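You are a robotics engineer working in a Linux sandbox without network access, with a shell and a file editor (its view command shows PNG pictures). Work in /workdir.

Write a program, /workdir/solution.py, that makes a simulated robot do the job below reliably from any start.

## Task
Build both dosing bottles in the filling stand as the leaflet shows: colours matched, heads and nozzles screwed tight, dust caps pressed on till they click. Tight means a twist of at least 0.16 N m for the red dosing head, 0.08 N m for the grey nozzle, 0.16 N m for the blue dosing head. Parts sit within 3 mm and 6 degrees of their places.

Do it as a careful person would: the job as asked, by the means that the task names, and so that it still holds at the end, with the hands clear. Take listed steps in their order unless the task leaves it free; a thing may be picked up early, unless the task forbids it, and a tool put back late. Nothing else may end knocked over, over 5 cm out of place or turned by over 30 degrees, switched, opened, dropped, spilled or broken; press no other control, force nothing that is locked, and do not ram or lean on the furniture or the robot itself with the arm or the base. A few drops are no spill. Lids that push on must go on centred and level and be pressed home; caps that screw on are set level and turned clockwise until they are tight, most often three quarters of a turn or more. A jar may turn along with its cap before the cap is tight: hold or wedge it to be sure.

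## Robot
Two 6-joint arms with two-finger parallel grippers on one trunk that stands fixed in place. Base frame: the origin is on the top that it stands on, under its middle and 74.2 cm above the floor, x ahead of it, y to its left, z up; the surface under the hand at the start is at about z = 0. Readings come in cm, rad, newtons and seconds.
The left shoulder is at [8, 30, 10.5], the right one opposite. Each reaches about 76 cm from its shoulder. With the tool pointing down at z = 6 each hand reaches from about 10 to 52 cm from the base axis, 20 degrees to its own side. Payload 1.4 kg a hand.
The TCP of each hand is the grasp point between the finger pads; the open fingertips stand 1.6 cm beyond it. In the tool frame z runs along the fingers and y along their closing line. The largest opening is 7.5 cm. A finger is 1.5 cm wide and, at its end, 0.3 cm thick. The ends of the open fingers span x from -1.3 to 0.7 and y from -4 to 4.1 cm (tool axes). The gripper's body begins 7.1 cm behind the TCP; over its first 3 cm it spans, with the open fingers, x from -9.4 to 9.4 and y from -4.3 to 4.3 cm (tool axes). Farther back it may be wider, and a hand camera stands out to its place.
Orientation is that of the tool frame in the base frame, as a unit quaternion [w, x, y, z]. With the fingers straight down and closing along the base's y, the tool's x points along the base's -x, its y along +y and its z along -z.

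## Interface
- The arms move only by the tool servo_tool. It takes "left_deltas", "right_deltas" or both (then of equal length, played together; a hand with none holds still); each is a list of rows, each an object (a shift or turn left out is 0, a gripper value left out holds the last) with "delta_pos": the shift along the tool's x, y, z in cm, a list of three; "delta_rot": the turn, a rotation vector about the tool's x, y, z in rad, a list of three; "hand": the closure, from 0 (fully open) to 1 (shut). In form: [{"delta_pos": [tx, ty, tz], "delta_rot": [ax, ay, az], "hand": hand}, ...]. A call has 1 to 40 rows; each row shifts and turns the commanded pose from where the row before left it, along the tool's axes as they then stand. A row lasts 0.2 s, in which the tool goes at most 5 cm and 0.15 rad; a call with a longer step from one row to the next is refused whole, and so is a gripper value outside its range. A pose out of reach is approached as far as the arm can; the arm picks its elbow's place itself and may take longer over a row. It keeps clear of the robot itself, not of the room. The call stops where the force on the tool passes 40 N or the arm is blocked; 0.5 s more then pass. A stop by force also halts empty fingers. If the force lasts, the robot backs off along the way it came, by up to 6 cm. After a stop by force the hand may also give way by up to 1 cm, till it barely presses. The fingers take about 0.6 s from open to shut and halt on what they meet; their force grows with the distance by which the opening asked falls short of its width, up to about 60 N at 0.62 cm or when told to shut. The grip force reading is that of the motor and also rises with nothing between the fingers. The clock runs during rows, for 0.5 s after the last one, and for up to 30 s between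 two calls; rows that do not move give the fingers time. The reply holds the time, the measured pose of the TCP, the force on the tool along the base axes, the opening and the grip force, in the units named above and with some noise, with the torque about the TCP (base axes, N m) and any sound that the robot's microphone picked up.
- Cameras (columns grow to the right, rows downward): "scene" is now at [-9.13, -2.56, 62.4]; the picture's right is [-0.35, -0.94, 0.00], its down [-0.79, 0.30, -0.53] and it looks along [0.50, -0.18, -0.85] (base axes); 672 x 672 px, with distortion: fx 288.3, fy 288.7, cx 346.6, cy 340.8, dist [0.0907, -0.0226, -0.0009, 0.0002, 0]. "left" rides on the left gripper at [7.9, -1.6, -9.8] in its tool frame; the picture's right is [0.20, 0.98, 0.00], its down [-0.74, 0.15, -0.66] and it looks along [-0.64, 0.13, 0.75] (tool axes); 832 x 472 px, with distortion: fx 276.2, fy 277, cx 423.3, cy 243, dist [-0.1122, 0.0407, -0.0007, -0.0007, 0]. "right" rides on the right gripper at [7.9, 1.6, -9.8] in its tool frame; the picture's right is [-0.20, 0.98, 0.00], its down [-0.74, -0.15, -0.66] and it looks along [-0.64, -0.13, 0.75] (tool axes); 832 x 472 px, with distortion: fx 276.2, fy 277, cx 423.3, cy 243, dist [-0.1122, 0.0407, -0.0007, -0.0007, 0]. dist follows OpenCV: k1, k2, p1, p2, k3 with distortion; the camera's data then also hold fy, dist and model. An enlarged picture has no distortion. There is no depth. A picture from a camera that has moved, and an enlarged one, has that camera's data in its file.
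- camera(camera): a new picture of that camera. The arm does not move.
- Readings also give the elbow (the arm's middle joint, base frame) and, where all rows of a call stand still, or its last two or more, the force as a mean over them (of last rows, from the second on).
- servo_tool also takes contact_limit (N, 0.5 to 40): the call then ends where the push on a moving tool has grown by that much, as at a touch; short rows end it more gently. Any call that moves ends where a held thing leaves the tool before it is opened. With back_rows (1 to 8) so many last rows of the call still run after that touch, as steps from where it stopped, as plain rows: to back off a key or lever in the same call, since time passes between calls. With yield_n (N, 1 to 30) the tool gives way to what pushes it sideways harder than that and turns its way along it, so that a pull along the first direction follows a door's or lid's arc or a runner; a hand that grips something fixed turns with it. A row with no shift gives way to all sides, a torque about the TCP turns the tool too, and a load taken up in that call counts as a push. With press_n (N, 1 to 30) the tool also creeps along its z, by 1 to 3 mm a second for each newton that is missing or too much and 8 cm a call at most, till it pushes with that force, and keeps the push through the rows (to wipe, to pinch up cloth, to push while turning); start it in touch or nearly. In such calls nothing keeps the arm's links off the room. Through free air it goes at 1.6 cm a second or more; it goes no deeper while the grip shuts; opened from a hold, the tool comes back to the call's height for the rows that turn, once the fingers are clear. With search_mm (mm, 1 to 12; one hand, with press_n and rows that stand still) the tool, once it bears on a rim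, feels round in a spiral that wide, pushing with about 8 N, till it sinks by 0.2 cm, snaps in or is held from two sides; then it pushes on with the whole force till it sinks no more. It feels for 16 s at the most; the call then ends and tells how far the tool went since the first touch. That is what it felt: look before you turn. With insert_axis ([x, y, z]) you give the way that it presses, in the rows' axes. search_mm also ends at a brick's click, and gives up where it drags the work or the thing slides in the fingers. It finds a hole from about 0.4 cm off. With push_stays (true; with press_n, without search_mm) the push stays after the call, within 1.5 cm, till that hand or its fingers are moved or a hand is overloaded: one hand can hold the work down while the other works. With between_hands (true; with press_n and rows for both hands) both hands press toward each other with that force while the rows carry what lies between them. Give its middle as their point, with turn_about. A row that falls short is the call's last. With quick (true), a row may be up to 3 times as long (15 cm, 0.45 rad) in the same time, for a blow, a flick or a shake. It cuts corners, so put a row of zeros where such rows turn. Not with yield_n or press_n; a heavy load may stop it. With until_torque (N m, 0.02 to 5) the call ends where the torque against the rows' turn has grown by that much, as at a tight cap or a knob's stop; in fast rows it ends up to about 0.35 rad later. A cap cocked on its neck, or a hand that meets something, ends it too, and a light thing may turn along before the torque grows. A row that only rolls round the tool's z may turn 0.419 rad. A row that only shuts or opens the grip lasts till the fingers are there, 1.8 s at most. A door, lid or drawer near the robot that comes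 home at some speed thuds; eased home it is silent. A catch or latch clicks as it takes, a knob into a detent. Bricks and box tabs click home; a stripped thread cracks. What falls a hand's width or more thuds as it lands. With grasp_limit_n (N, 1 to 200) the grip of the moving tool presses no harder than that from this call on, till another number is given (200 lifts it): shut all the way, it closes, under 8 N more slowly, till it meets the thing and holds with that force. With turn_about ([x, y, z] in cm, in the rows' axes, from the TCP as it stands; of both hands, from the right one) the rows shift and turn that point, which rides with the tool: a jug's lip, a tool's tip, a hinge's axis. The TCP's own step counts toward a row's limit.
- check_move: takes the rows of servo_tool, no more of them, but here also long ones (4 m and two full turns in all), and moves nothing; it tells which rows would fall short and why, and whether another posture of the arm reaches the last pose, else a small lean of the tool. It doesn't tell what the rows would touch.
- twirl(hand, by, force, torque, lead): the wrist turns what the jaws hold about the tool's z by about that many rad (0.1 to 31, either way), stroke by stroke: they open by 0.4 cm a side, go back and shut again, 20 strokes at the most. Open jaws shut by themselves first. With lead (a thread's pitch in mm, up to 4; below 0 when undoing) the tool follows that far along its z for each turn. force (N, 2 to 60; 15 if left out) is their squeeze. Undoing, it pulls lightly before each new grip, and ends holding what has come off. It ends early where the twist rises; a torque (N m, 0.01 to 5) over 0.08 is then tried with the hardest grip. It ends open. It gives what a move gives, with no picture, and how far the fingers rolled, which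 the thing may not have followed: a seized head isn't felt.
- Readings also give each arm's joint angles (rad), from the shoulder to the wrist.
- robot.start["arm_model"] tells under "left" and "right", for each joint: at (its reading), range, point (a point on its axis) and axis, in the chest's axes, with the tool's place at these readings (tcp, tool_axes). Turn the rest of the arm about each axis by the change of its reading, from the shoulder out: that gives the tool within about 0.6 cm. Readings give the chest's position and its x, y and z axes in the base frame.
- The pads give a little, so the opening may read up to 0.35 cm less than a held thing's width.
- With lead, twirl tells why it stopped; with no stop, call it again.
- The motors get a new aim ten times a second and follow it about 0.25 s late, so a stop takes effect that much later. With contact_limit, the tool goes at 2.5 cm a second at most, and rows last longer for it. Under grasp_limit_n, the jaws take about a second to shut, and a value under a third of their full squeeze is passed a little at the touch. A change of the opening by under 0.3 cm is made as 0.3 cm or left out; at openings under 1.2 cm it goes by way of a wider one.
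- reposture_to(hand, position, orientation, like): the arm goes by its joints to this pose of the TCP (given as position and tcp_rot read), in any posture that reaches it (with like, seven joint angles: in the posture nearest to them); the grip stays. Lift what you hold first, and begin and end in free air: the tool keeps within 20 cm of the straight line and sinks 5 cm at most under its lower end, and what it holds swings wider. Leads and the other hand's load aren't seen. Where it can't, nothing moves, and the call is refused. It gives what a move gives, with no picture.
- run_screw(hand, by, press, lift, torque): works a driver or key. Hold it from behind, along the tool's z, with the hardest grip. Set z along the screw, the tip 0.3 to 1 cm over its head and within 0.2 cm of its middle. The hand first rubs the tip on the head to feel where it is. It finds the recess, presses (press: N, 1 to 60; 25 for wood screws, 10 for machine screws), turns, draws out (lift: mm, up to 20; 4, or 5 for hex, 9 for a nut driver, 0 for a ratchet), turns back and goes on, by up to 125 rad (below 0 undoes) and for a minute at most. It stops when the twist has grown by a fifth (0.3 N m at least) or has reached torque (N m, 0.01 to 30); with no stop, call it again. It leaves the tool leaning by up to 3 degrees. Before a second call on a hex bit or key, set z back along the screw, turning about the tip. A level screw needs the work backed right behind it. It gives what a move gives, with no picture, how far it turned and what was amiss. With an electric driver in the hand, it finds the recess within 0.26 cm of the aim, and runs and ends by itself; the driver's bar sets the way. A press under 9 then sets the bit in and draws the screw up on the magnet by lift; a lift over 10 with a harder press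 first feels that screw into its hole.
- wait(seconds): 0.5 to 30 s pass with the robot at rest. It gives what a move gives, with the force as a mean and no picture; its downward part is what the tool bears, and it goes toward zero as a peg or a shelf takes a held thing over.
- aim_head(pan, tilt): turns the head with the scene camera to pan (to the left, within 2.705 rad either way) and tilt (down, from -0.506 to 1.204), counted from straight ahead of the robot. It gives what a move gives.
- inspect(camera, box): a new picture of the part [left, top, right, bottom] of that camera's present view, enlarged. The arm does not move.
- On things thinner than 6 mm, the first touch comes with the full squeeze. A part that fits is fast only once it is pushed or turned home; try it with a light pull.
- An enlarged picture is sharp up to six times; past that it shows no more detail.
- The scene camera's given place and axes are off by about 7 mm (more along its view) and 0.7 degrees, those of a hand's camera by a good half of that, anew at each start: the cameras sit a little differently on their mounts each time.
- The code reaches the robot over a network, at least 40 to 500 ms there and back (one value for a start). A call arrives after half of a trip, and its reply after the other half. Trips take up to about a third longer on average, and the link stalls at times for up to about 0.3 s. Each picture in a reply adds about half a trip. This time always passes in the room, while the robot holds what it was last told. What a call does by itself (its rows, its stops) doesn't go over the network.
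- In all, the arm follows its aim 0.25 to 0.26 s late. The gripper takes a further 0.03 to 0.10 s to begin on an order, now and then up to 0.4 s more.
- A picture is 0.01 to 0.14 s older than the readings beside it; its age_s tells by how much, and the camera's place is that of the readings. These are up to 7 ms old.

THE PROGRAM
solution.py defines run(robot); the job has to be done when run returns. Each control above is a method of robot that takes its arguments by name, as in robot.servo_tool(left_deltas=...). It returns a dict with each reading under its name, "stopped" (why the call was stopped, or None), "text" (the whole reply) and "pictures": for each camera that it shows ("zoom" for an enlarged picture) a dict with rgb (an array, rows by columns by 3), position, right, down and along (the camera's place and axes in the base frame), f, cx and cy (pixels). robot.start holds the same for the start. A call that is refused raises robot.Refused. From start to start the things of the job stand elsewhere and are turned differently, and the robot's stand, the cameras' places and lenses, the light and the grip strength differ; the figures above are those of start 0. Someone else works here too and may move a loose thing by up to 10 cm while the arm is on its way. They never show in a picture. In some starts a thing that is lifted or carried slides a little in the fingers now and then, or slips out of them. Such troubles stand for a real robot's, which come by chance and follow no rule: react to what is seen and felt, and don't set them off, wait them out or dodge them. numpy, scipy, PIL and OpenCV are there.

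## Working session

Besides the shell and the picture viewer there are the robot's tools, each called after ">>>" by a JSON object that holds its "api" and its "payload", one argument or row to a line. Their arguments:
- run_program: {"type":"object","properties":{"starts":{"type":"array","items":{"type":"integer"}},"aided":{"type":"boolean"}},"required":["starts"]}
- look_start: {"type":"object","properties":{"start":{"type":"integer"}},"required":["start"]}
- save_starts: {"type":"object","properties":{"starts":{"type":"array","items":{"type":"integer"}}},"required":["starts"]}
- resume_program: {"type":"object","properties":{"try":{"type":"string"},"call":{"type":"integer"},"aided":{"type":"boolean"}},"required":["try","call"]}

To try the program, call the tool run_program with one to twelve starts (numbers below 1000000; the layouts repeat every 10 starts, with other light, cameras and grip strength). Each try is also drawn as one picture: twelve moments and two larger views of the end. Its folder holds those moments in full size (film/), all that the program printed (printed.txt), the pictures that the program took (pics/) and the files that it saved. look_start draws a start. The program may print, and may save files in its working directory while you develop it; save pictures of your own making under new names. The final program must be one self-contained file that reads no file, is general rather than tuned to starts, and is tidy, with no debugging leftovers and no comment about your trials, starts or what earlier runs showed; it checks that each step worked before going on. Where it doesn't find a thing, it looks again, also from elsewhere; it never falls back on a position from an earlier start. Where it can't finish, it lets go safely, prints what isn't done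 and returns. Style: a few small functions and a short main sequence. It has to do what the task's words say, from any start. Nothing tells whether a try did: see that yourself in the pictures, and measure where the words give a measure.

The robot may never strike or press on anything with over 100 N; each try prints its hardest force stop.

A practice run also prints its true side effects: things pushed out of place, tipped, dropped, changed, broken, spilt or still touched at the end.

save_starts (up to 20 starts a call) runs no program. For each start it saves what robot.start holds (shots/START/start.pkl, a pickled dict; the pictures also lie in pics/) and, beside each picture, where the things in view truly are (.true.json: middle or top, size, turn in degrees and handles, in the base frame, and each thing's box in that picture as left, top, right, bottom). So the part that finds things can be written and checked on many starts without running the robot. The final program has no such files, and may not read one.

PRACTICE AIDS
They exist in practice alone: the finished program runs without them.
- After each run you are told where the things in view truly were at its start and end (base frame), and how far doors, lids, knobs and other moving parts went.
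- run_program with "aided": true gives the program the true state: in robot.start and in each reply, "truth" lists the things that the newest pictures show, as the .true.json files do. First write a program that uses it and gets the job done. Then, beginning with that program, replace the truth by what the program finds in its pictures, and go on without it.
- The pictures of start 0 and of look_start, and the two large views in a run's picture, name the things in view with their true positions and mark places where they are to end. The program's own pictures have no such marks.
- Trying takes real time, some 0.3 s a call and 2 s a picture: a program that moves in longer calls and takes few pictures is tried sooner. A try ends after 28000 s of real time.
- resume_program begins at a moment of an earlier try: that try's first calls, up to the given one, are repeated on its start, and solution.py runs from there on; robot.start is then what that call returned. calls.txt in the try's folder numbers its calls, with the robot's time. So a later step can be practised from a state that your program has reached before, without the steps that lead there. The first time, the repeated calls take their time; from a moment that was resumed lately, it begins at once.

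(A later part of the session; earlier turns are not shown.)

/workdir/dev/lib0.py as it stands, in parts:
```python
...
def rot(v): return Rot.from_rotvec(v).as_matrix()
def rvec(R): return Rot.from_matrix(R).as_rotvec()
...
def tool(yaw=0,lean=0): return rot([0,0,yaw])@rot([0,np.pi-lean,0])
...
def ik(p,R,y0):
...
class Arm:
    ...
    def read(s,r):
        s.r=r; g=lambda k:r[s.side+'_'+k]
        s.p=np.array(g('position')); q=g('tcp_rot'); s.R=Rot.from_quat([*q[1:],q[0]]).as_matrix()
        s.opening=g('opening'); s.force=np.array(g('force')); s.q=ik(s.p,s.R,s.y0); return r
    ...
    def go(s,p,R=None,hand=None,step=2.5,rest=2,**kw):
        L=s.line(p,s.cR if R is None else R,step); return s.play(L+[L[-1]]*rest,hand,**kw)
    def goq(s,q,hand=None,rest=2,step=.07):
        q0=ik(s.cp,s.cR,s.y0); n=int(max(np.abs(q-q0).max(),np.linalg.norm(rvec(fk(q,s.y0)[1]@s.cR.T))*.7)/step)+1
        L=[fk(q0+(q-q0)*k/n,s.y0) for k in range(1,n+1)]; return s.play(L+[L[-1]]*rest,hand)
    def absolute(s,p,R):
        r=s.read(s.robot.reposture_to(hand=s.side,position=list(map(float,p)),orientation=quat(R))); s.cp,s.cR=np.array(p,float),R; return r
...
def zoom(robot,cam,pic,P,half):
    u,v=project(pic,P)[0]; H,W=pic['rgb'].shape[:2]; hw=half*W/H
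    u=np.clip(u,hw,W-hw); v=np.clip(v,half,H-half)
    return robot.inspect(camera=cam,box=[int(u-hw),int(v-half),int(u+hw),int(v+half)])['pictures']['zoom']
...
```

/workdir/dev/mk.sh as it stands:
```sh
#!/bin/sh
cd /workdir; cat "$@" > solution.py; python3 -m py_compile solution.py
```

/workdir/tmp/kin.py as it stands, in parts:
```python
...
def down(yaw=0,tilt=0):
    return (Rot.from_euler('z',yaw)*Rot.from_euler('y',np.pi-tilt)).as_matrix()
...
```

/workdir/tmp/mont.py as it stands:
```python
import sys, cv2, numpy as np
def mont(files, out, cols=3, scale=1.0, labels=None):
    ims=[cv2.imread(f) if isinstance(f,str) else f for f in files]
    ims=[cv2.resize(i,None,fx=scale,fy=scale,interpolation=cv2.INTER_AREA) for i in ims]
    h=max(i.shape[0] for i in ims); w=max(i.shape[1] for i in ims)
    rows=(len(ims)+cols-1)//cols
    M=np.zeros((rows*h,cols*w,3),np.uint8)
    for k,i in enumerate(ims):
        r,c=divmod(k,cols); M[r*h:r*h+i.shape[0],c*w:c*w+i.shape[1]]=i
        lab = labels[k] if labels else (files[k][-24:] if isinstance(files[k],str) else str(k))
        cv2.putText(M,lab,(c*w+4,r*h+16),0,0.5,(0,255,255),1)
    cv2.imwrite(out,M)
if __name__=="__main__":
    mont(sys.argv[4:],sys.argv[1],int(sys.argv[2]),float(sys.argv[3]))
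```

View /workdir/tmp/a.png

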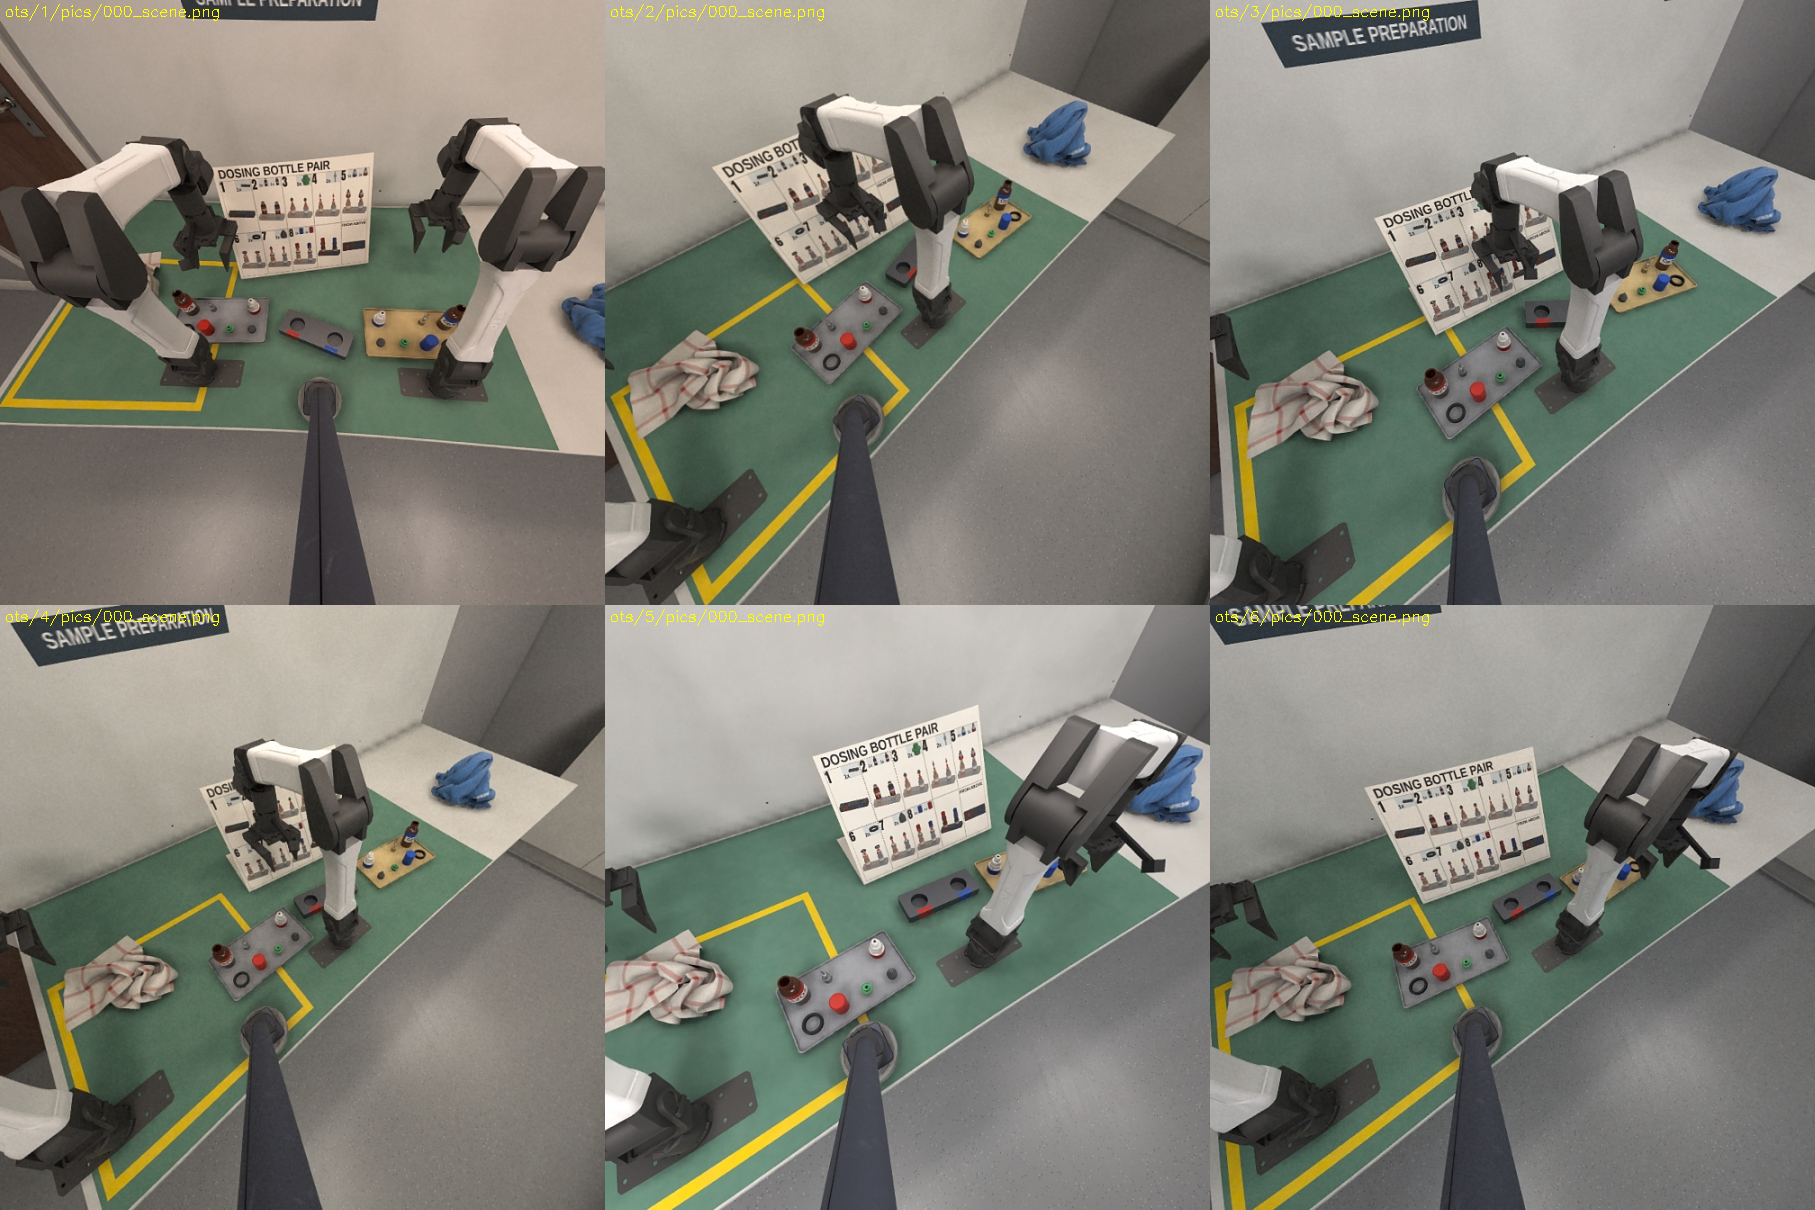

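View /workdir/tmp/b.png

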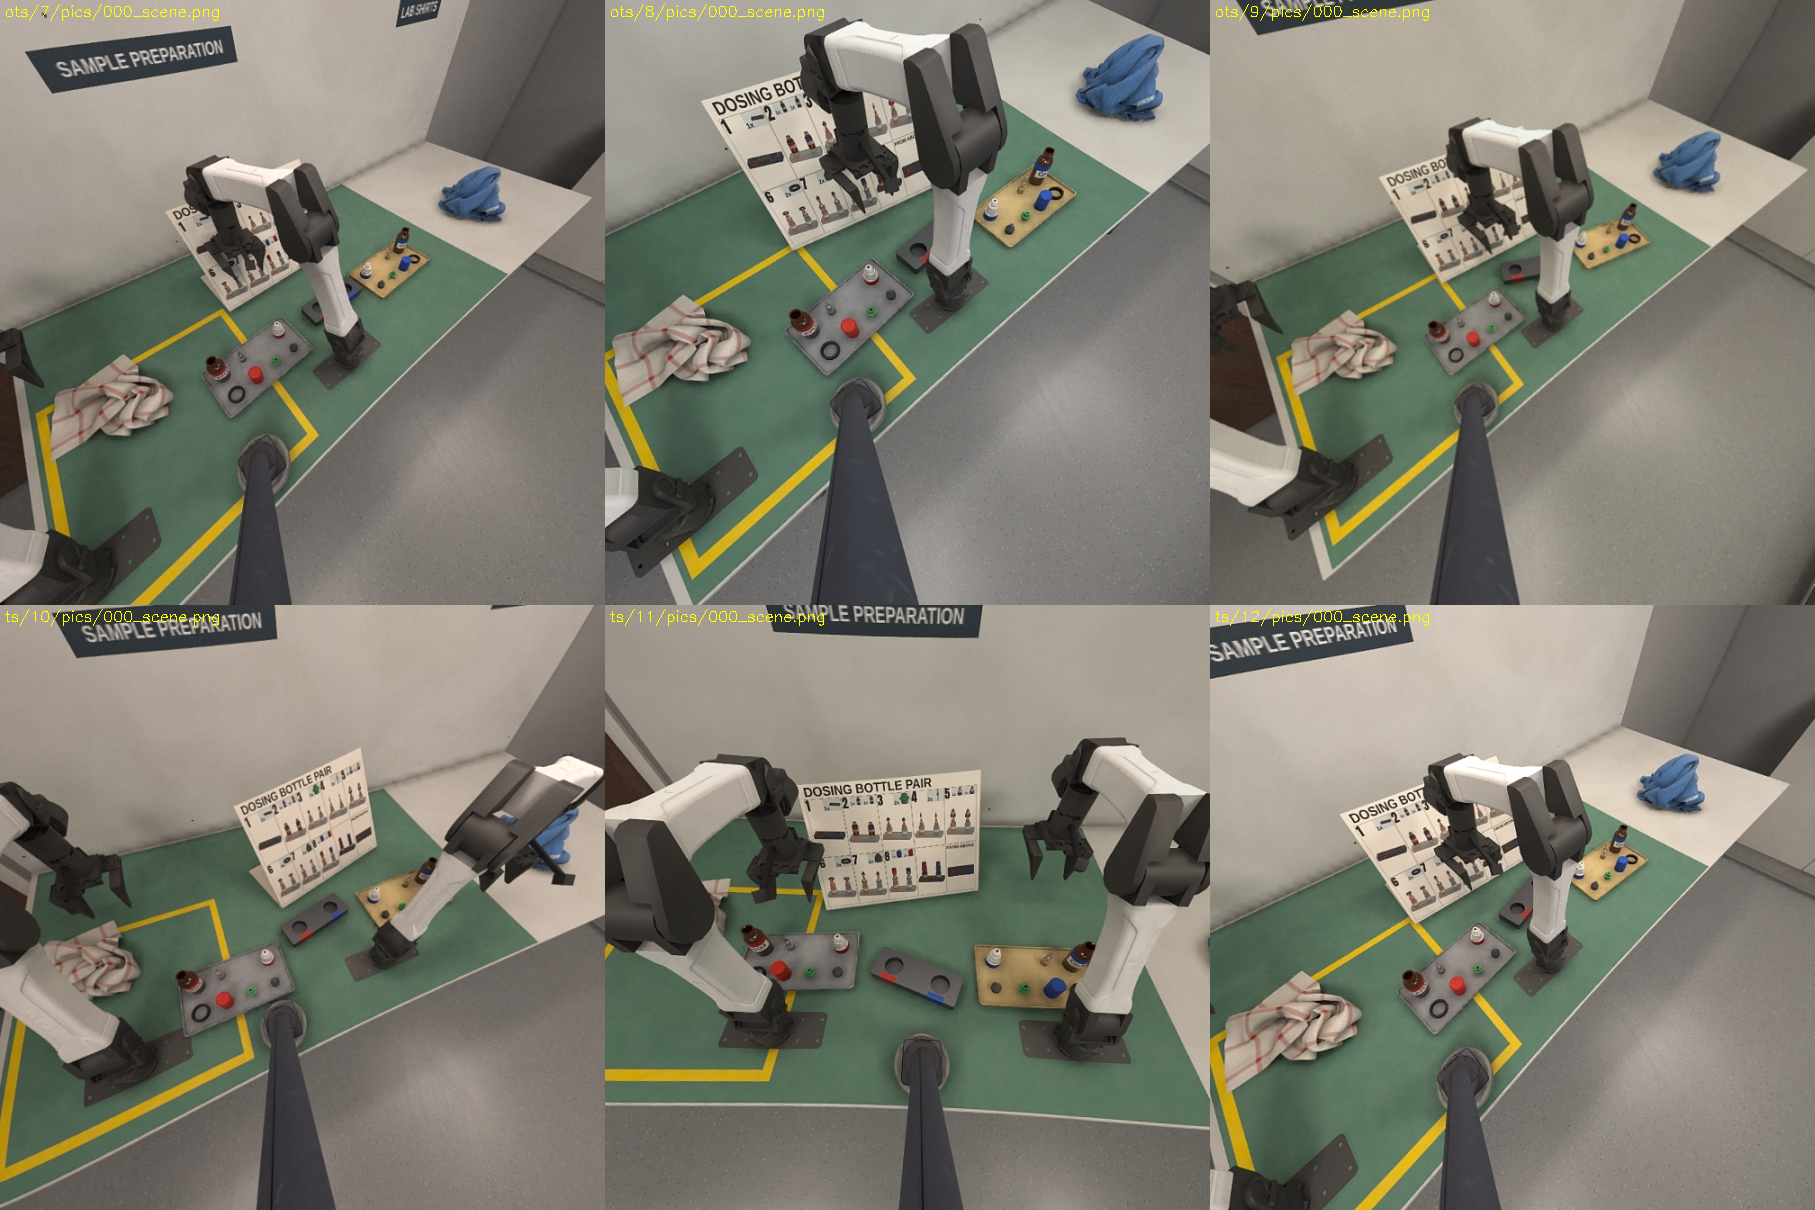

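View /workdir/tmp/c.png

```text
The path /workdir/tmp/c.png does not exist. Please provide a valid path.
```

```bash
cd /workdir; rm tmp/a.png tmp/b.png; Z=($(ls runs/004_start3/pics/*_zoom.png)); cat ${Z[0]%.png}.json; python3 - <<'EOF'
import sys,glob,cv2
sys.path.insert(0,'tmp'); from mont import mont
Z=sorted(glob.glob('runs/004_start3/pics/*_zoom.png')); print(cv2.imread(Z[0]).shape)
ims=[cv2.imread(f) for f in Z]; W=ims[0].shape[1]
mont([i[:,W//2-220:W//2+220] for i in ims[:12]],'tmp/a.png',4,0.8,[f[-12:] for f in Z])
mont(ims[12:]+[cv2.imread(Z[0].replace('007_zoom','006_right'))],'tmp/b.png',2,0.9,[f[-12:] for f in Z[12:]]+['006'])
EOF
```

```text
{"position": [15.13, -22.81, 19.84], "right": [-0.2878, 0.9577, 0.0049], "down": [0.7317, 0.2166, 0.6462], "along": [0.6178, 0.1896, -0.7631], "f": 827.0, "cx": 426.1, "cy": 466.1, "age_s": 0.035}(474, 832, 3)
```

View /workdir/tmp/a.png

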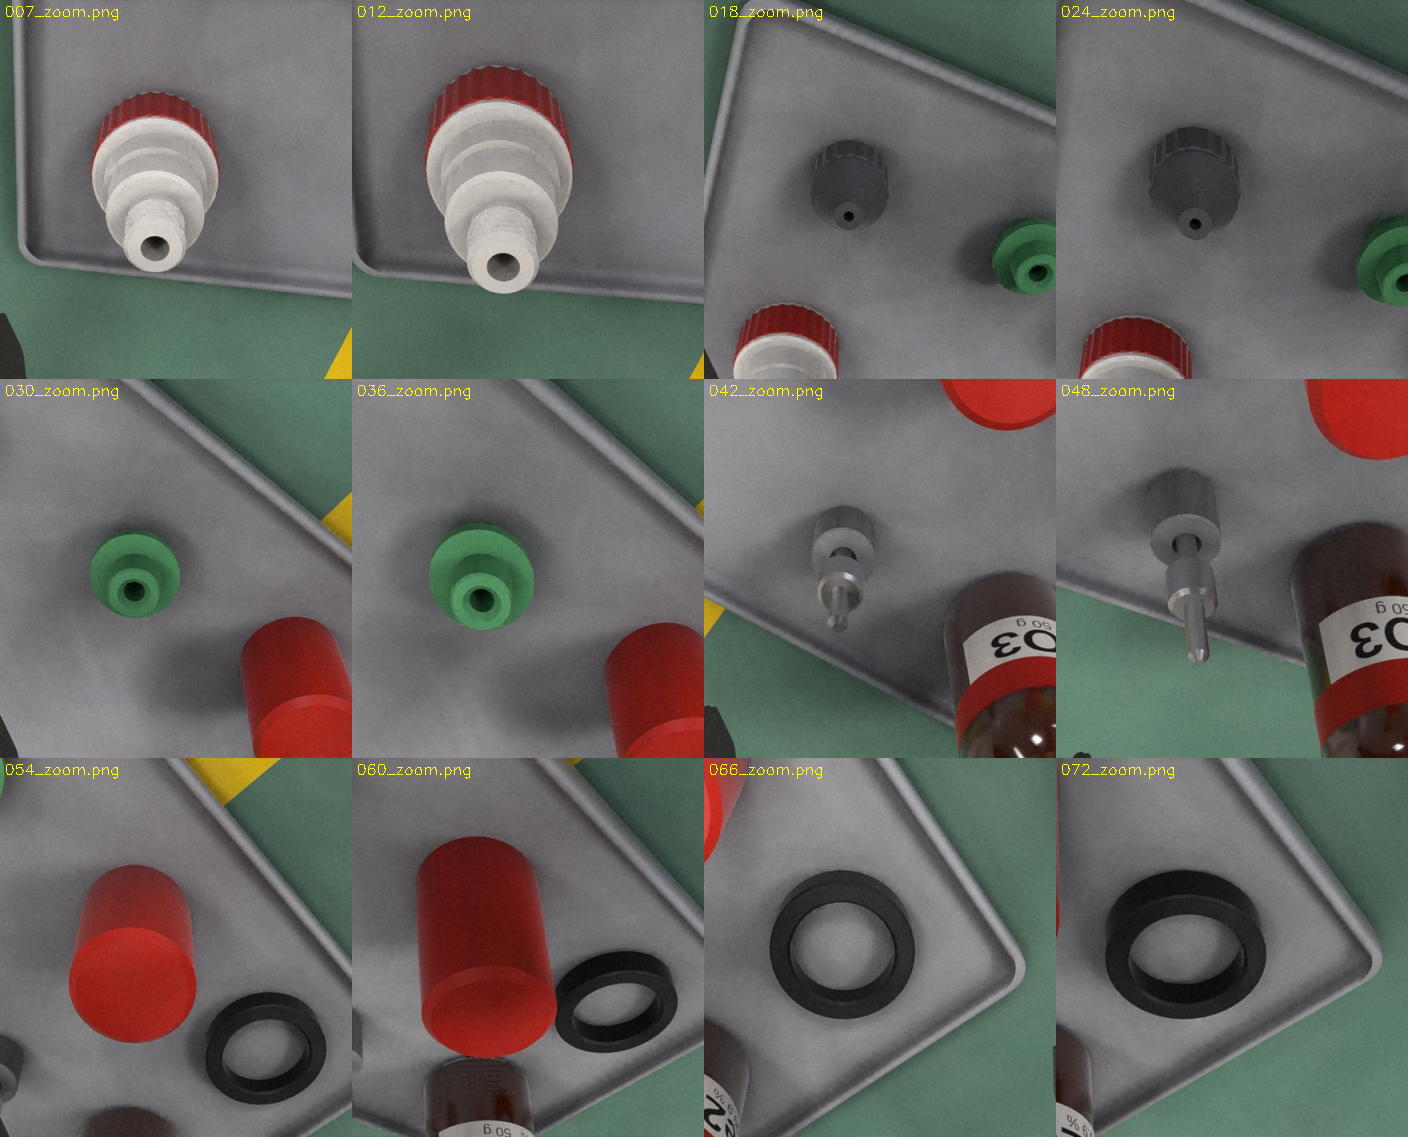

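View /workdir/tmp/b.png

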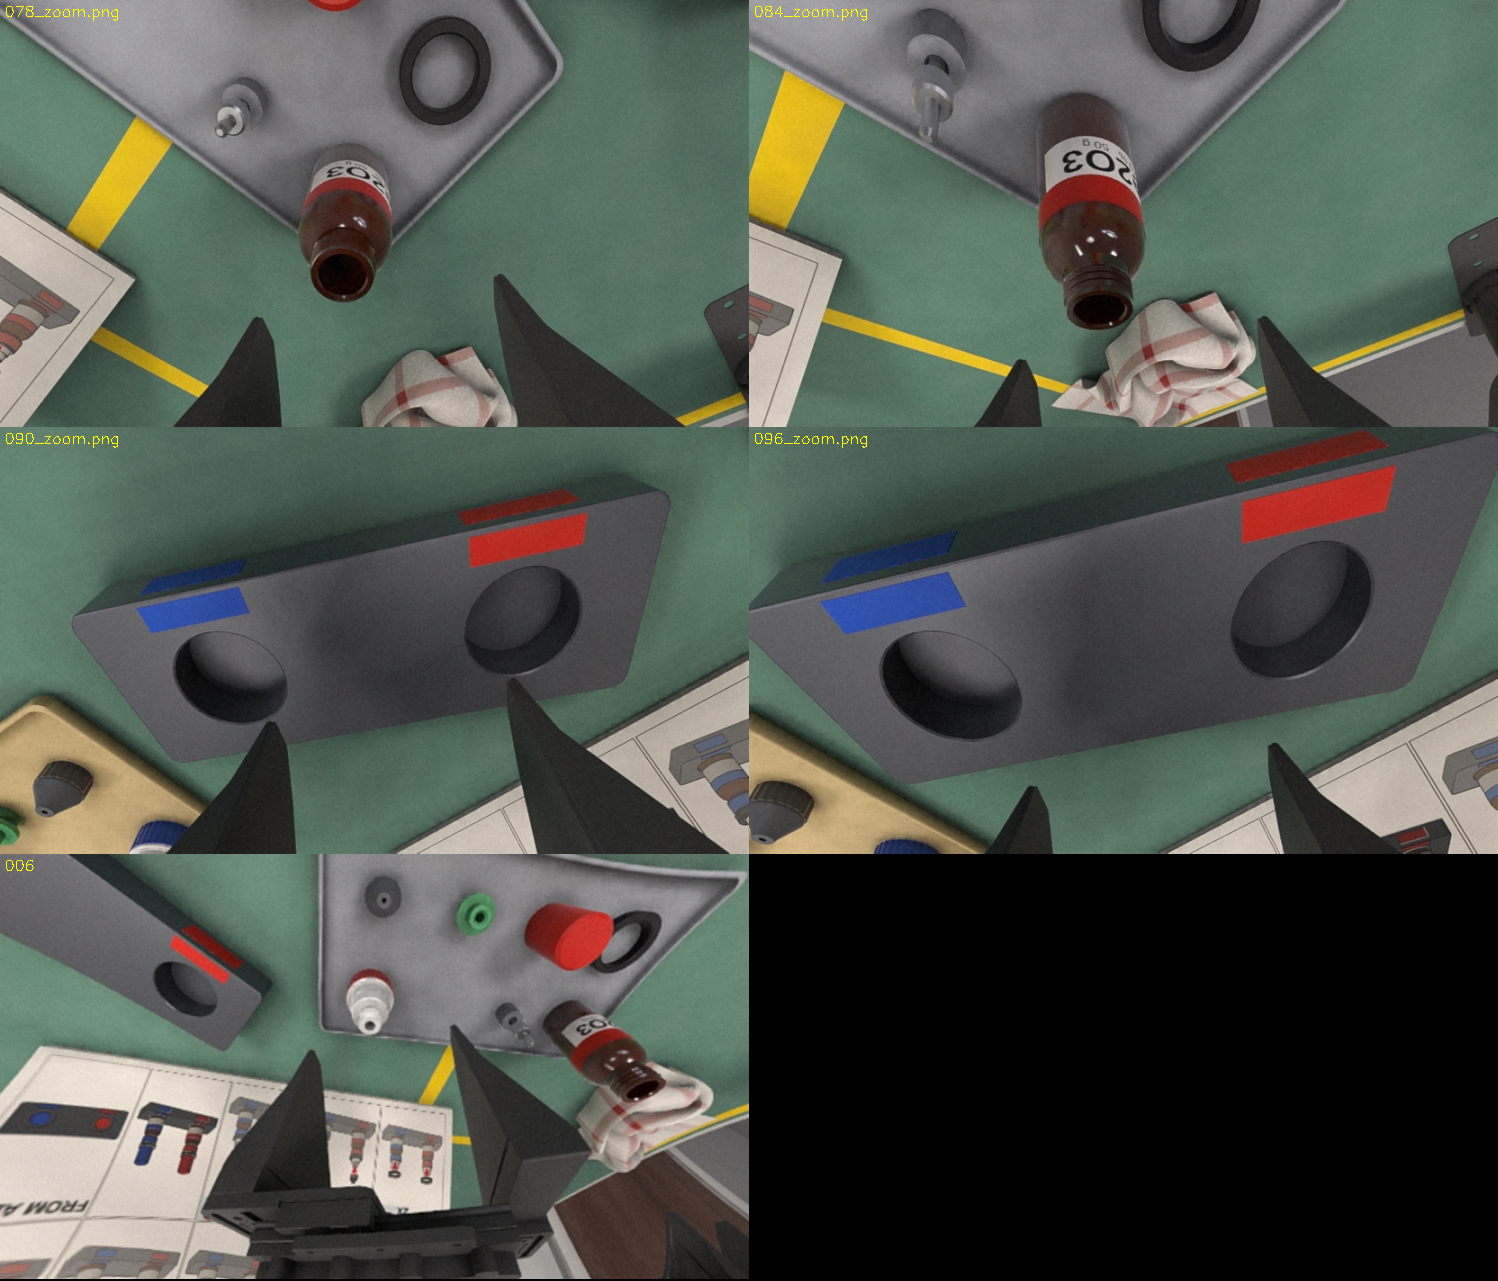

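```bash
cd /workdir; cat > dev/vis0.py <<'EOF'
import json,glob
def load(f):
    d=json.load(open(f[:-4]+'.json')); d={k:(np.array(v) if isinstance(v,list) else v) for k,v in d.items()}
    d['rgb']=cv2.imread(f)[:,:,::-1].copy(); return d
def camR(pic):
    U,_,V=np.linalg.svd(np.c_[pic['right'],pic['down'],pic['along']]); return U@V
def proj(pic,X):
    x,y=X[...,0]/X[...,2],X[...,1]/X[...,2]
    if 'dist' in pic:
        k1,k2,p1,p2,k3=pic['dist']; r2=x*x+y*y; g=1+k1*r2+k2*r2**2+k3*r2**3
        x,y=x*g+2*p1*x*y+p2*(r2+2*x*x),y*g+p1*(r2+2*y*y)+2*p2*x*y
    return np.stack([pic['cx']+pic['f']*x,pic['cy']+pic.get('fy',pic['f'])*y],-1)
RES=50
def raster(profs):
    m=np.zeros((25*RES,3*RES),np.uint8)
    for p in profs: cv2.fillPoly(m,[np.round((np.array(p)[:,:2]+[0,1])*RES).astype(np.int32)],1)
    return cv2.erode(m,np.ones((3,3),np.uint8))>0
def edges(prof,solid,C,gap=0.12):
    """visible edge samples of a lathe shape seen from C (shape frame): points, tangents, (i,j,t,phi)"""
    prof=np.array(prof,float); rc,pc=np.hypot(C[0],C[1]),np.arctan2(C[1],C[0]); out=[]
    for i,(r,z,e) in enumerate(prof):
        if e and r>0:
            n=int(2*np.pi*r/gap)+8; ph=pc+np.arange(n)*2*np.pi/n
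            out.append(np.c_[np.full(n,i),np.full(n,i),np.zeros(n),ph])
        j=(i+1)%len(prof); dr,dz=prof[j,:2]-prof[i,:2]
        if dz>1e-6 and r>0:
            c=(r+dr/dz*(C[2]-z))/rc
            if abs(c)<1:
                n=int(np.hypot(dr,dz)/gap); t=(np.arange(n)+.5)/max(n,1)
                for s in (1,-1): out.append(np.c_[np.full(n,i),np.full(n,j),t,np.full(n,pc+s*np.arccos(c))])
    S=np.vstack(out); P,T=samples(prof,S)
    D=C-P; D/=np.linalg.norm(D,axis=1)[:,None]
    Q=P[:,None]+D[:,None]*np.r_[np.arange(.03,1,.04),np.arange(1,8,.1)][None,:,None]
    ri=np.clip(np.round(np.hypot(Q[...,0],Q[...,1])*RES).astype(int),0,solid.shape[1]-1); zi=np.clip(np.round((Q[...,2]+1)*RES).astype(int),0,solid.shape[0]-1)
    ok=~solid[zi,ri].any(1)
    return P[ok],T[ok],S[ok]
def samples(prof,S):
    i,j,t,ph=S[:,0].astype(int),S[:,1].astype(int),S[:,2],S[:,3]; a,b=prof[i,:2],prof[j,:2]; rz=a+(b-a)*t[:,None]; c,s=np.cos(ph),np.sin(ph); d=b-a
    P=np.c_[rz[:,0]*c,rz[:,0]*s,rz[:,1]]
    T=np.where((i==j)[:,None],np.c_[-s,c,0*c],np.c_[d[:,0]*c,d[:,0]*s,d[:,1]])
    return P,T/np.linalg.norm(T,axis=1)[:,None]
def prep(pic,s=1.0):
    pic['img']=cv2.GaussianBlur(np.log(pic['rgb'].astype(np.float32)+25),(0,0),s); return pic
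def normals(pic,X,T):
    uv=proj(pic,X); t=proj(pic,X+.01*T)-uv; t/=np.linalg.norm(t,axis=1)[:,None]+1e-12
    return uv,np.c_[-t[:,1],t[:,0]]
def profiles(pic,uv,n,w):
    k=np.arange(-w-2,w+3,dtype=np.float32); t=np.c_[n[:,1],-n[:,0]]; acc=0
    for a in (-2,0,2):
        Q=(uv[:,None]+a*t[:,None]+k[None,:,None]*n[:,None]).astype(np.float32)
        acc=acc+cv2.remap(pic['img'],Q[...,0],Q[...,1],cv2.INTER_LINEAR,borderMode=cv2.BORDER_REPLICATE)
    return np.linalg.norm(acc[:,2:]-acc[:,:-2],axis=2)/6
def match(pic,uv,n,w,g0=0.008):
    g=profiles(pic,uv,n,w); k=np.arange(-w,w+1); m=g[:,1:-1]
    s=np.where((m>=g[:,:-2])&(m>=g[:,2:]),m/(m+.04),0)*np.exp(-.5*(k/(.6*w))**2)
    b=s.argmax(1); i=np.arange(len(b)); l,c,r=g[i,b],g[i,b+1],g[i,b+2]
    d=k[b]+np.clip(.5*(l-r)/(l-2*c+r-1e-9),-.5,.5); H,W=pic['img'].shape[:2]
    wt=np.where(s[i,b]>0,np.clip((c-g0)/(c+.02),0,1),0)*(uv[:,0]>3)*(uv[:,1]>3)*(uv[:,0]<W-4)*(uv[:,1]<H-4)
    return uv+d[:,None]*n,wt
def draw(pic,uv,img=None,col=(0,255,255),k=1):
    if img is None: img=cv2.resize(np.ascontiguousarray(pic['rgb'][:,:,::-1]),None,fx=k,fy=k,interpolation=cv2.INTER_CUBIC)
    H,W=img.shape[:2]
    for u,v in (uv+.5)*k-.5:
        if 0<=u<W-1 and 0<=v<H-1: img[int(round(v)),int(round(u))]=col
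    return img
EOF
cat > dev/prof0.py <<'EOF'
PROF=dict(
bottle=[(0,0,0),(1.85,0,0),(2,.15,1),(2,4.6,1),(2,5.7,1),(2,6.3,0),(1.8,7.0,0),(1.15,7.7,0),(1.15,9.2,1),(.9,9.2,1),(.9,7,0),(0,7,0)],
guide=[(.27,0,0),(.85,0,1),(.85,.9,0),(1.2,.9,1),(1.2,1.2,1),(.6,1.2,1),(.6,2.2,1),(.27,2.2,1)],
pin=[(0,0,0),(.22,.2,0),(.22,2.7,0),(.5,2.7,1),(.5,3.6,1),(.22,3.6,0),(.22,5,0),(0,5.2,0)],
head=[(1.3,0,0),(1.8,0,1),(1.8,2,1),(1.4,2,1),(1.4,3,1),(1.2,3,0),(1.2,4.1,1),(.7,4.1,0),(.7,5.4,1),(.32,5.4,1),(.32,2,0),(1.3,2,0)],
collar=[(1.4,0,1),(1.9,0,1),(1.9,.85,1),(1.4,.85,1)],
nozzle=[(.8,0,0),(1.15,0,1),(1.15,1.2,1),(.4,2.6,1),(.14,2.6,1),(.14,1.2,0),(.8,1.2,0)],
cap=[(1.4,0,0),(1.6,0,1),(1.6,4,1),(1.4,4.2,1),(0,4.2,0),(0,4,0),(1.4,4,0)])
EOF
cat > tmp/t.py <<'EOF'
exec(open('dev/lib0.py').read()+open('dev/vis0.py').read()+open('dev/prof0.py').read())
import sys; sys.path.insert(0,'tmp'); from mont import mont
W=dict(head=(22.8,-20.6),nozzle=(16.2,-21.2),guide=(15.6,-15.2),pin=(21.8,-8.6),cap=(15.0,-9.3),collar=(14.5,-3.3),bottle=(21.0,-2.6))
ims=[]
for f in sorted(glob.glob('runs/004_start3/pics/0*_right.png'))[1:13:3]:
    pic=prep(load(f)); R=camR(pic); img=None
    for n,xy in W.items():
        o=np.array([*xy,.4]); P,T,S=edges(PROF[n],raster([PROF[n]]),pic['position']-o)
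        img=draw(pic,proj(pic,(P+o-pic['position'])@R),img)
    ims.append(img[:300])
mont(ims,'tmp/a.png',2,1)
EOF
python3 tmp/t.py
```

```text
(no output)
```

View /workdir/tmp/a.png

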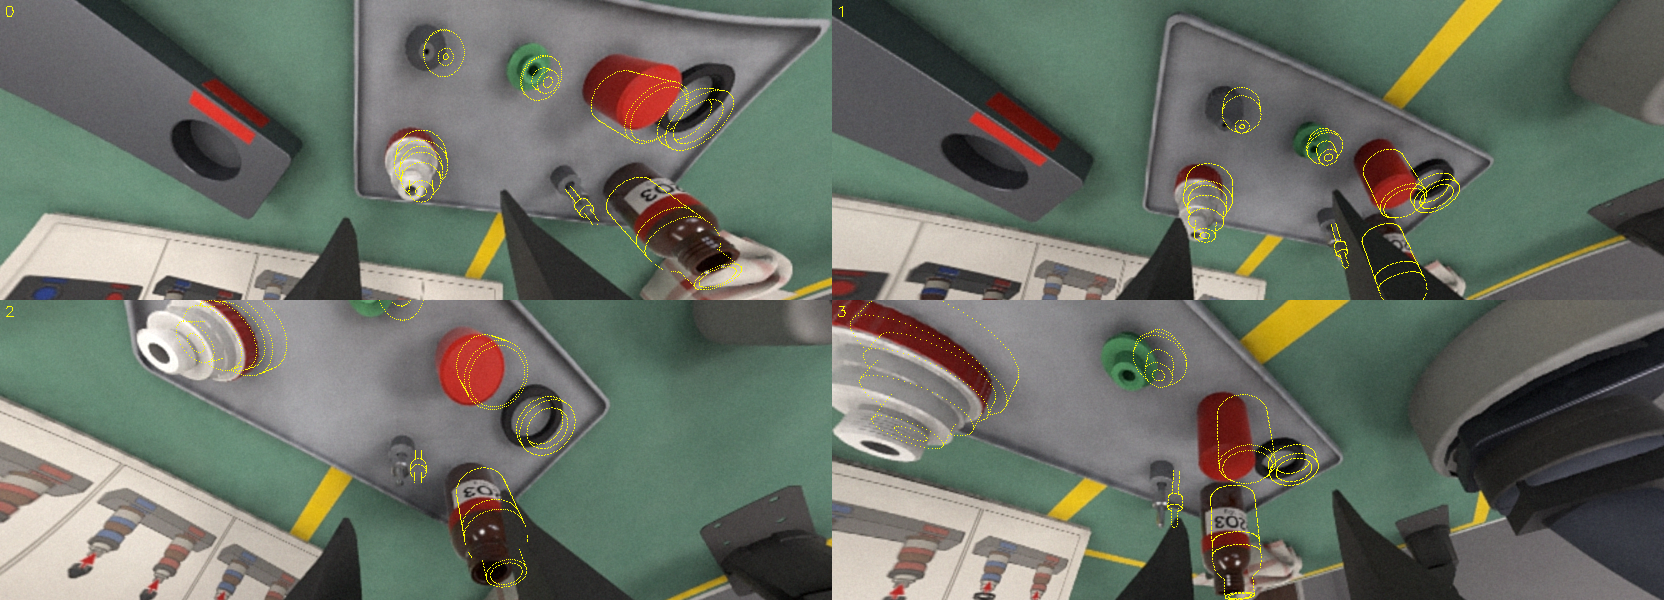

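```bash
cd /workdir; cat >> dev/vis0.py <<'EOF'
def tensor(pic,s):
    key=('J',s)
    if key not in pic:
        im=cv2.GaussianBlur(pic['img'],(0,0),s); gx=cv2.Sobel(im,-1,1,0)/8; gy=cv2.Sobel(im,-1,0,1)/8
        a,b,c=(gx*gx).sum(2),(gx*gy).sum(2),(gy*gy).sum(2); m=np.sqrt(a+c); k=1/((m+1e-6)*(m+.04/s))
        pic[key]=np.dstack([(a-c)*k,2*b*k])
    return pic[key]
def shift_search(pic,uv,n,reach,s=1.5,step=1):
    J=tensor(pic,s); H,W=J.shape[:2]; g=np.arange(-reach,reach+1,step); J=np.pad(J,((1,1),(1,1),(0,0)))
    U=np.clip(np.round(uv[:,0,None]+g).astype(int)+1,0,W+1); V=np.clip(np.round(uv[:,1,None]+g).astype(int)+1,0,H+1)
    o=np.c_[n[:,0]**2-n[:,1]**2,2*n[:,0]*n[:,1]].astype(np.float32)
    S=np.einsum('nvuk,nk->vu',J[V[:,:,None],U[:,None,:]],o)/len(uv); v,u=np.unravel_index(S.argmax(),S.shape)
    return np.array([g[u],g[v]]),S.max()
EOF
cat > tmp/ba1.py <<'EOF'
exec(open('dev/lib0.py').read()+open('dev/vis0.py').read()+open('dev/prof0.py').read())
import sys; sys.path.insert(0,'tmp'); from mont import mont
from scipy.optimize import least_squares
W=dict(head=(22.8,-20.6),nozzle=(16.2,-21.2),guide=(15.6,-15.2),cap=(15.0,-9.3),collar=(14.5,-3.3),bottle=(21.0,-2.6))
SOL={n:raster([PROF[n]]) for n in PROF}
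ims=[];out={}
for f in sorted(glob.glob('runs/004_start3/pics/0*_right.png'))[1:15]:
    pic=prep(load(f),.7); R0=camR(pic); C0=pic['position']; R,C=R0,C0
    def feats(R,C):
        F={}
        for n,xy in W.items():
            o=np.array([*xy,.4]); P,T,S=edges(PROF[n],SOL[n],C-o); X=(P+o-C)@R
            if X[:,2].min()<6: continue
            uv,nn=normals(pic,X,T@R); ins=(uv[:,0]>0)&(uv[:,0]<832)&(uv[:,1]>0)&(uv[:,1]<300)
            if ins.mean()>.6: F[n]=(P[ins]+o,uv[ins],nn[ins])
        return F
    def solve(P,tgt,nn,wt,sc):
        def res(x): return np.r_[wt*((proj(pic,(P-C0-x[:3])@(rot(x[3:])@R0))-tgt)*nn).sum(1),x[:3]*1,x[3:]*10]
        x=least_squares(res,np.r_[C-C0,rvec(R@R0.T)],loss='cauchy',f_scale=sc).x; return rot(x[3:])@R0,C0+x[:3]
    for reach in (34,10):
        F=feats(R,C); L=[]
        for n,(P,uv,nn) in F.items():
            k=max(1,len(uv)//200); sh,sc=shift_search(pic,uv[::k],nn[::k],reach,2 if reach>20 else 1); L.append((P[::k],uv[::k]+sh,nn[::k],np.full(len(uv[::k]),sc*2)))
        R,C=solve(*[np.concatenate(a) for a in zip(*L)],3)
    for w in (5,4,3,2):
        F=feats(R,C); P,uv,nn=[np.concatenate(a) for a in zip(*F.values())]; tgt,wt=match(pic,uv,nn,w); R,C=solve(P,tgt,nn,wt,w/4)
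    ims.append(draw(pic,uv)[:260,100:750]); out[f]=(R,C)
    CT=np.array([7.9,1.6,-9.8]); RT=np.c_[[-0.20,0.98,0.00],[-0.74,-0.15,-0.66],[-0.64,-0.13,0.75]]
    print(f[-13:],list(F),'dC cam',R0.T@(C-C0),'drot tool',np.degrees(RT@rvec(R0.T@R)),'dTCP tool', RT@R0.T@((C-R@RT.T@CT)-(C0-R0@RT.T@CT)))
pickle.dump(out,open('tmp/ba1.pkl','wb'))
mont(ims[::2][:6],'tmp/a.png',2,1)
EOF
time python3 tmp/ba1.py
```

```text
006_right.png ['head', 'nozzle', 'guide', 'cap', 'collar', 'bottle'] dC cam [ 0.74  -0.626 -0.052] drot tool [-0.592 -2.612  2.844] dTCP tool [-0.004  0.528  0.025]
011_right.png ['head', 'cap', 'collar', 'bottle'] dC cam [ 0.648 -0.427 -0.164] drot tool [-0.661 -2.49   2.545] dTCP tool [-0.05   0.477 -0.171]
017_right.png ['head', 'nozzle', 'guide', 'cap', 'collar'] dC cam [ 0.982 -0.006  0.048] drot tool [-1.144 -0.806  3.226] dTCP tool [-0.264  0.71  -0.037]
023_right.png ['head', 'nozzle', 'guide', 'cap', 'collar', 'bottle'] dC cam [ 1.036 -0.431 -0.15 ] drot tool [-0.279 -2.238  2.712] dTCP tool [-0.086  0.769 -0.133]
029_right.png ['head', 'nozzle', 'guide', 'cap', 'collar'] dC cam [ 1.427 -0.474  0.16 ] drot tool [-0.034 -1.831  2.855] dTCP tool [-0.257  1.059  0.179]
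035_right.png ['head', 'nozzle', 'guide', 'cap', 'collar', 'bottle'] dC cam [ 1.183 -0.38   0.015] drot tool [-0.349 -1.914  2.676] dTCP tool [-0.206  0.902  0.005]
041_right.png ['head', 'cap', 'collar', 'bottle'] dC cam [ 1.116 -0.646  0.042] drot tool [-0.526 -2.436  2.226] dTCP tool [-0.115  0.963  0.131]
047_right.png ['cap', 'collar', 'bottle'] dC cam [ 1.14  -0.578 -0.191] drot tool [-0.111 -2.987  2.002] dTCP tool [-0.117  0.967 -0.181]
053_right.png ['head', 'guide', 'cap', 'collar', 'bottle'] dC cam [ 1.487 -0.508  0.255] drot tool [ 0.107 -2.035  2.944] dTCP tool [-0.335  1.075  0.238]
059_right.png ['head', 'guide', 'cap', 'collar', 'bottle'] dC cam [ 1.377 -0.489 -0.042] drot tool [ 0.304 -2.345  2.197] dTCP tool [-0.212  1.072 -0.048]
065_right.png ['cap', 'collar', 'bottle'] dC cam [ 1.397 -0.337  0.202] drot tool [-0.198 -1.595  2.839] dTCP tool [-0.341  1.035  0.158]
071_right.png ['cap', 'collar', 'bottle'] dC cam [ 1.291 -0.246 -0.044] drot tool [-0.555 -1.742  2.417] dTCP tool [-0.27   1.067 -0.097]
077_right.png ['collar', 'bottle'] dC cam [ 1.413 -0.846  0.836] drot tool [-0.301 -1.894  2.442] dTCP tool [-0.437  1.115  0.93 ]
083_right.png ['bottle'] dC cam [ 0.987 -0.918 -0.798] drot tool [-0.525 -4.009  0.077] dTCP tool [ 0.33   1.284 -0.553]
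real	0m4.719s
user	0m5.155s
sys	0m0.180s
```

View /workdir/tmp/a.png

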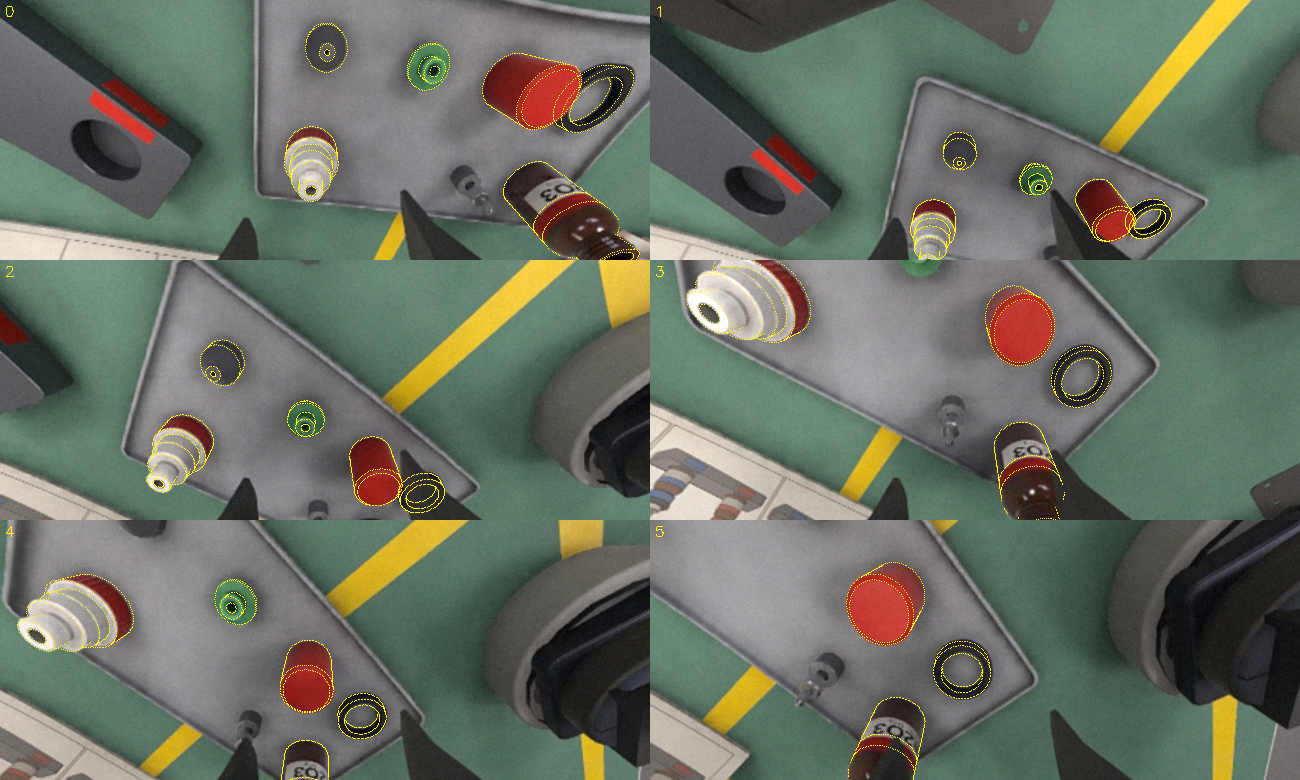

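```bash
cd /workdir
cat > dev/e2.py <<'EOF'
def run(robot):
    a=Arm(robot,'right'); b=Arm(robot,'left')
    a.absolute(np.array([40,-38,12.]),tool(-.3,0.1)); b.absolute(np.array([32,22,15.]),tool(-.3,0.1))
    for h in (0,.33,.66,1):
        a.go(a.cp,hand=h,rest=5); b.go(b.cp,hand=h,rest=5); print(h,a.opening,b.opening)
        for s in (a,b):
            s.pic(); robot.inspect(camera=s.side,box=[260,160,580,340])
    a.go(a.cp,hand=0,rest=5); b.go(b.cp,hand=0,rest=5)
    # right hand in the middle, left camera looks at it from the side
    a.goq(ik(np.array([28,-8,16.]),tool(0,.1),-30))
    R=tool(-np.pi/2+.1,.85); p=np.array([27,4,17.]); print(ik(p,R,30))
    b.goq(ik(np.array([27,12,20.]),R,30)); b.go(p,R)
    for h in (0,1):
        a.go(a.cp,hand=h,rest=5)
        pic=b.pic(); zoom(robot,'left',pic,a.p+[0,0,3],110)
    print(a.p,a.R,b.p,b.R)
EOF
dev/mk.sh dev/lib0.py dev/e2.py
```

```text
(no output)
```

>>> {"api": "run_program", "payload": {
  "starts": [1]
}}

```text
start 1: the program ran to its end; ended at 42 s after 37 calls; force stops 0; side effects: none; picture: runs/005_start1/film.png
truly, at the start (base frame, cm): filling stand middle [17.4, 1.5, 1.4], turned -111.0 degrees; iron oxide bottle middle [23.7, 38.0, 5.0], turned -87.0 degrees; pin guide middle [17.8, 25.6, 1.5], turned -87.0 degrees; dosing pin middle [24.3, 32.0, 3.0], turned -87.0 degrees; hanger collar middle [17.1, 37.6, 0.8], turned -87.0 degrees; cobalt oxide bottle middle [22.3, -34.3, 5.0], turned -90.0 degrees; pin guide middle [15.7, -22.2, 1.5], turned -90.0 degrees; dosing pin middle [22.5, -28.3, 3.0], turned -90.0 degrees; red dosing head middle [24.7, 20.0, 3.1], turned 93.0 degrees; grey nozzle middle [18.2, 19.7, 1.7], turned 93.0 degrees; red dust cap middle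 [17.5, 31.6, 2.5], turned 93.0 degrees; blue dosing head middle [22.4, -16.3, 3.1], turned 90.0 degrees; grey nozzle middle [15.8, -16.2, 1.7], turned 90.0 degrees; blue dust cap middle [15.7, -28.2, 2.5], turned 90.0 degrees; grey head tray middle [21.0, 28.8, 1.0], turned -87.0 degrees; beige head tray middle [19.1, -25.2, 1.0], turned -90.0 degrees
truly, at the end (base frame, cm): filling stand middle [17.4, 1.5, 1.4], turned -111.0 degrees; iron oxide bottle middle [23.7, 38.0, 5.0], turned -87.0 degrees; pin guide middle [17.8, 25.6, 1.5], turned -87.0 degrees; dosing pin middle [24.3, 32.0, 3.0], turned -87.0 degrees; hanger collar middle [17.1, 37.6, 0.8], turned -87.0 degrees; cobalt oxide bottle middle [22.3, -34.3, 5.0], turned -90.0 degrees; pin guide middle [15.7, -22.2, 1.5], turned -90.0 degrees; dosing pin middle [22.5, -28.3, 3.0], turned -90.0 degrees; hanger collar middle [15.7, -34.2, 0.8], turned -90.0 degrees; red dosing head middle [24.7, 20.0, 3.1], turned 93.0 degrees; grey nozzle middle [18.2, 19.7, 1.7], turned 93.0 degrees; red dust cap middle [17.5, 31.6, 2.5], turned 93.0 degrees; blue dosing head middle [22.4, -16.3, 3.1], turned 90.0 degrees; grey nozzle middle [15.8, -16.2, 1.7], turned 90.0 degrees; blue dust cap middle [15.7, -28.2, 2.5], turned 90.0 degrees; dosing bottle leaflet middle [49.4, 7.5, 13.3], turned -78.0 degrees
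0 7.51 7.51
0.33 5.0 5.0
0.66 2.59 2.59
1 0.0 0.0
[-0.687 -0.227  2.006  0.684  0.559  0.582]
[28.34 -7.71 15.51] [[-0.996 -0.008  0.09 ]
 [-0.008  1.     0.002]
 [-0.09   0.002 -0.996]] [26.99  4.01 17.8 ] [[-0.048  0.996  0.071]
 [ 0.645  0.085 -0.759]
 [-0.762  0.009 -0.647]]
```

```bash
cd /workdir; Z=($(ls runs/005*/pics/*_zoom.png)); python3 tmp/mont.py tmp/a.png 2 0.9 ${Z[0]} ${Z[2]} ${Z[6]} ${Z[7]} ${Z[8]} ${Z[9]}
```

```text
(no output)
```

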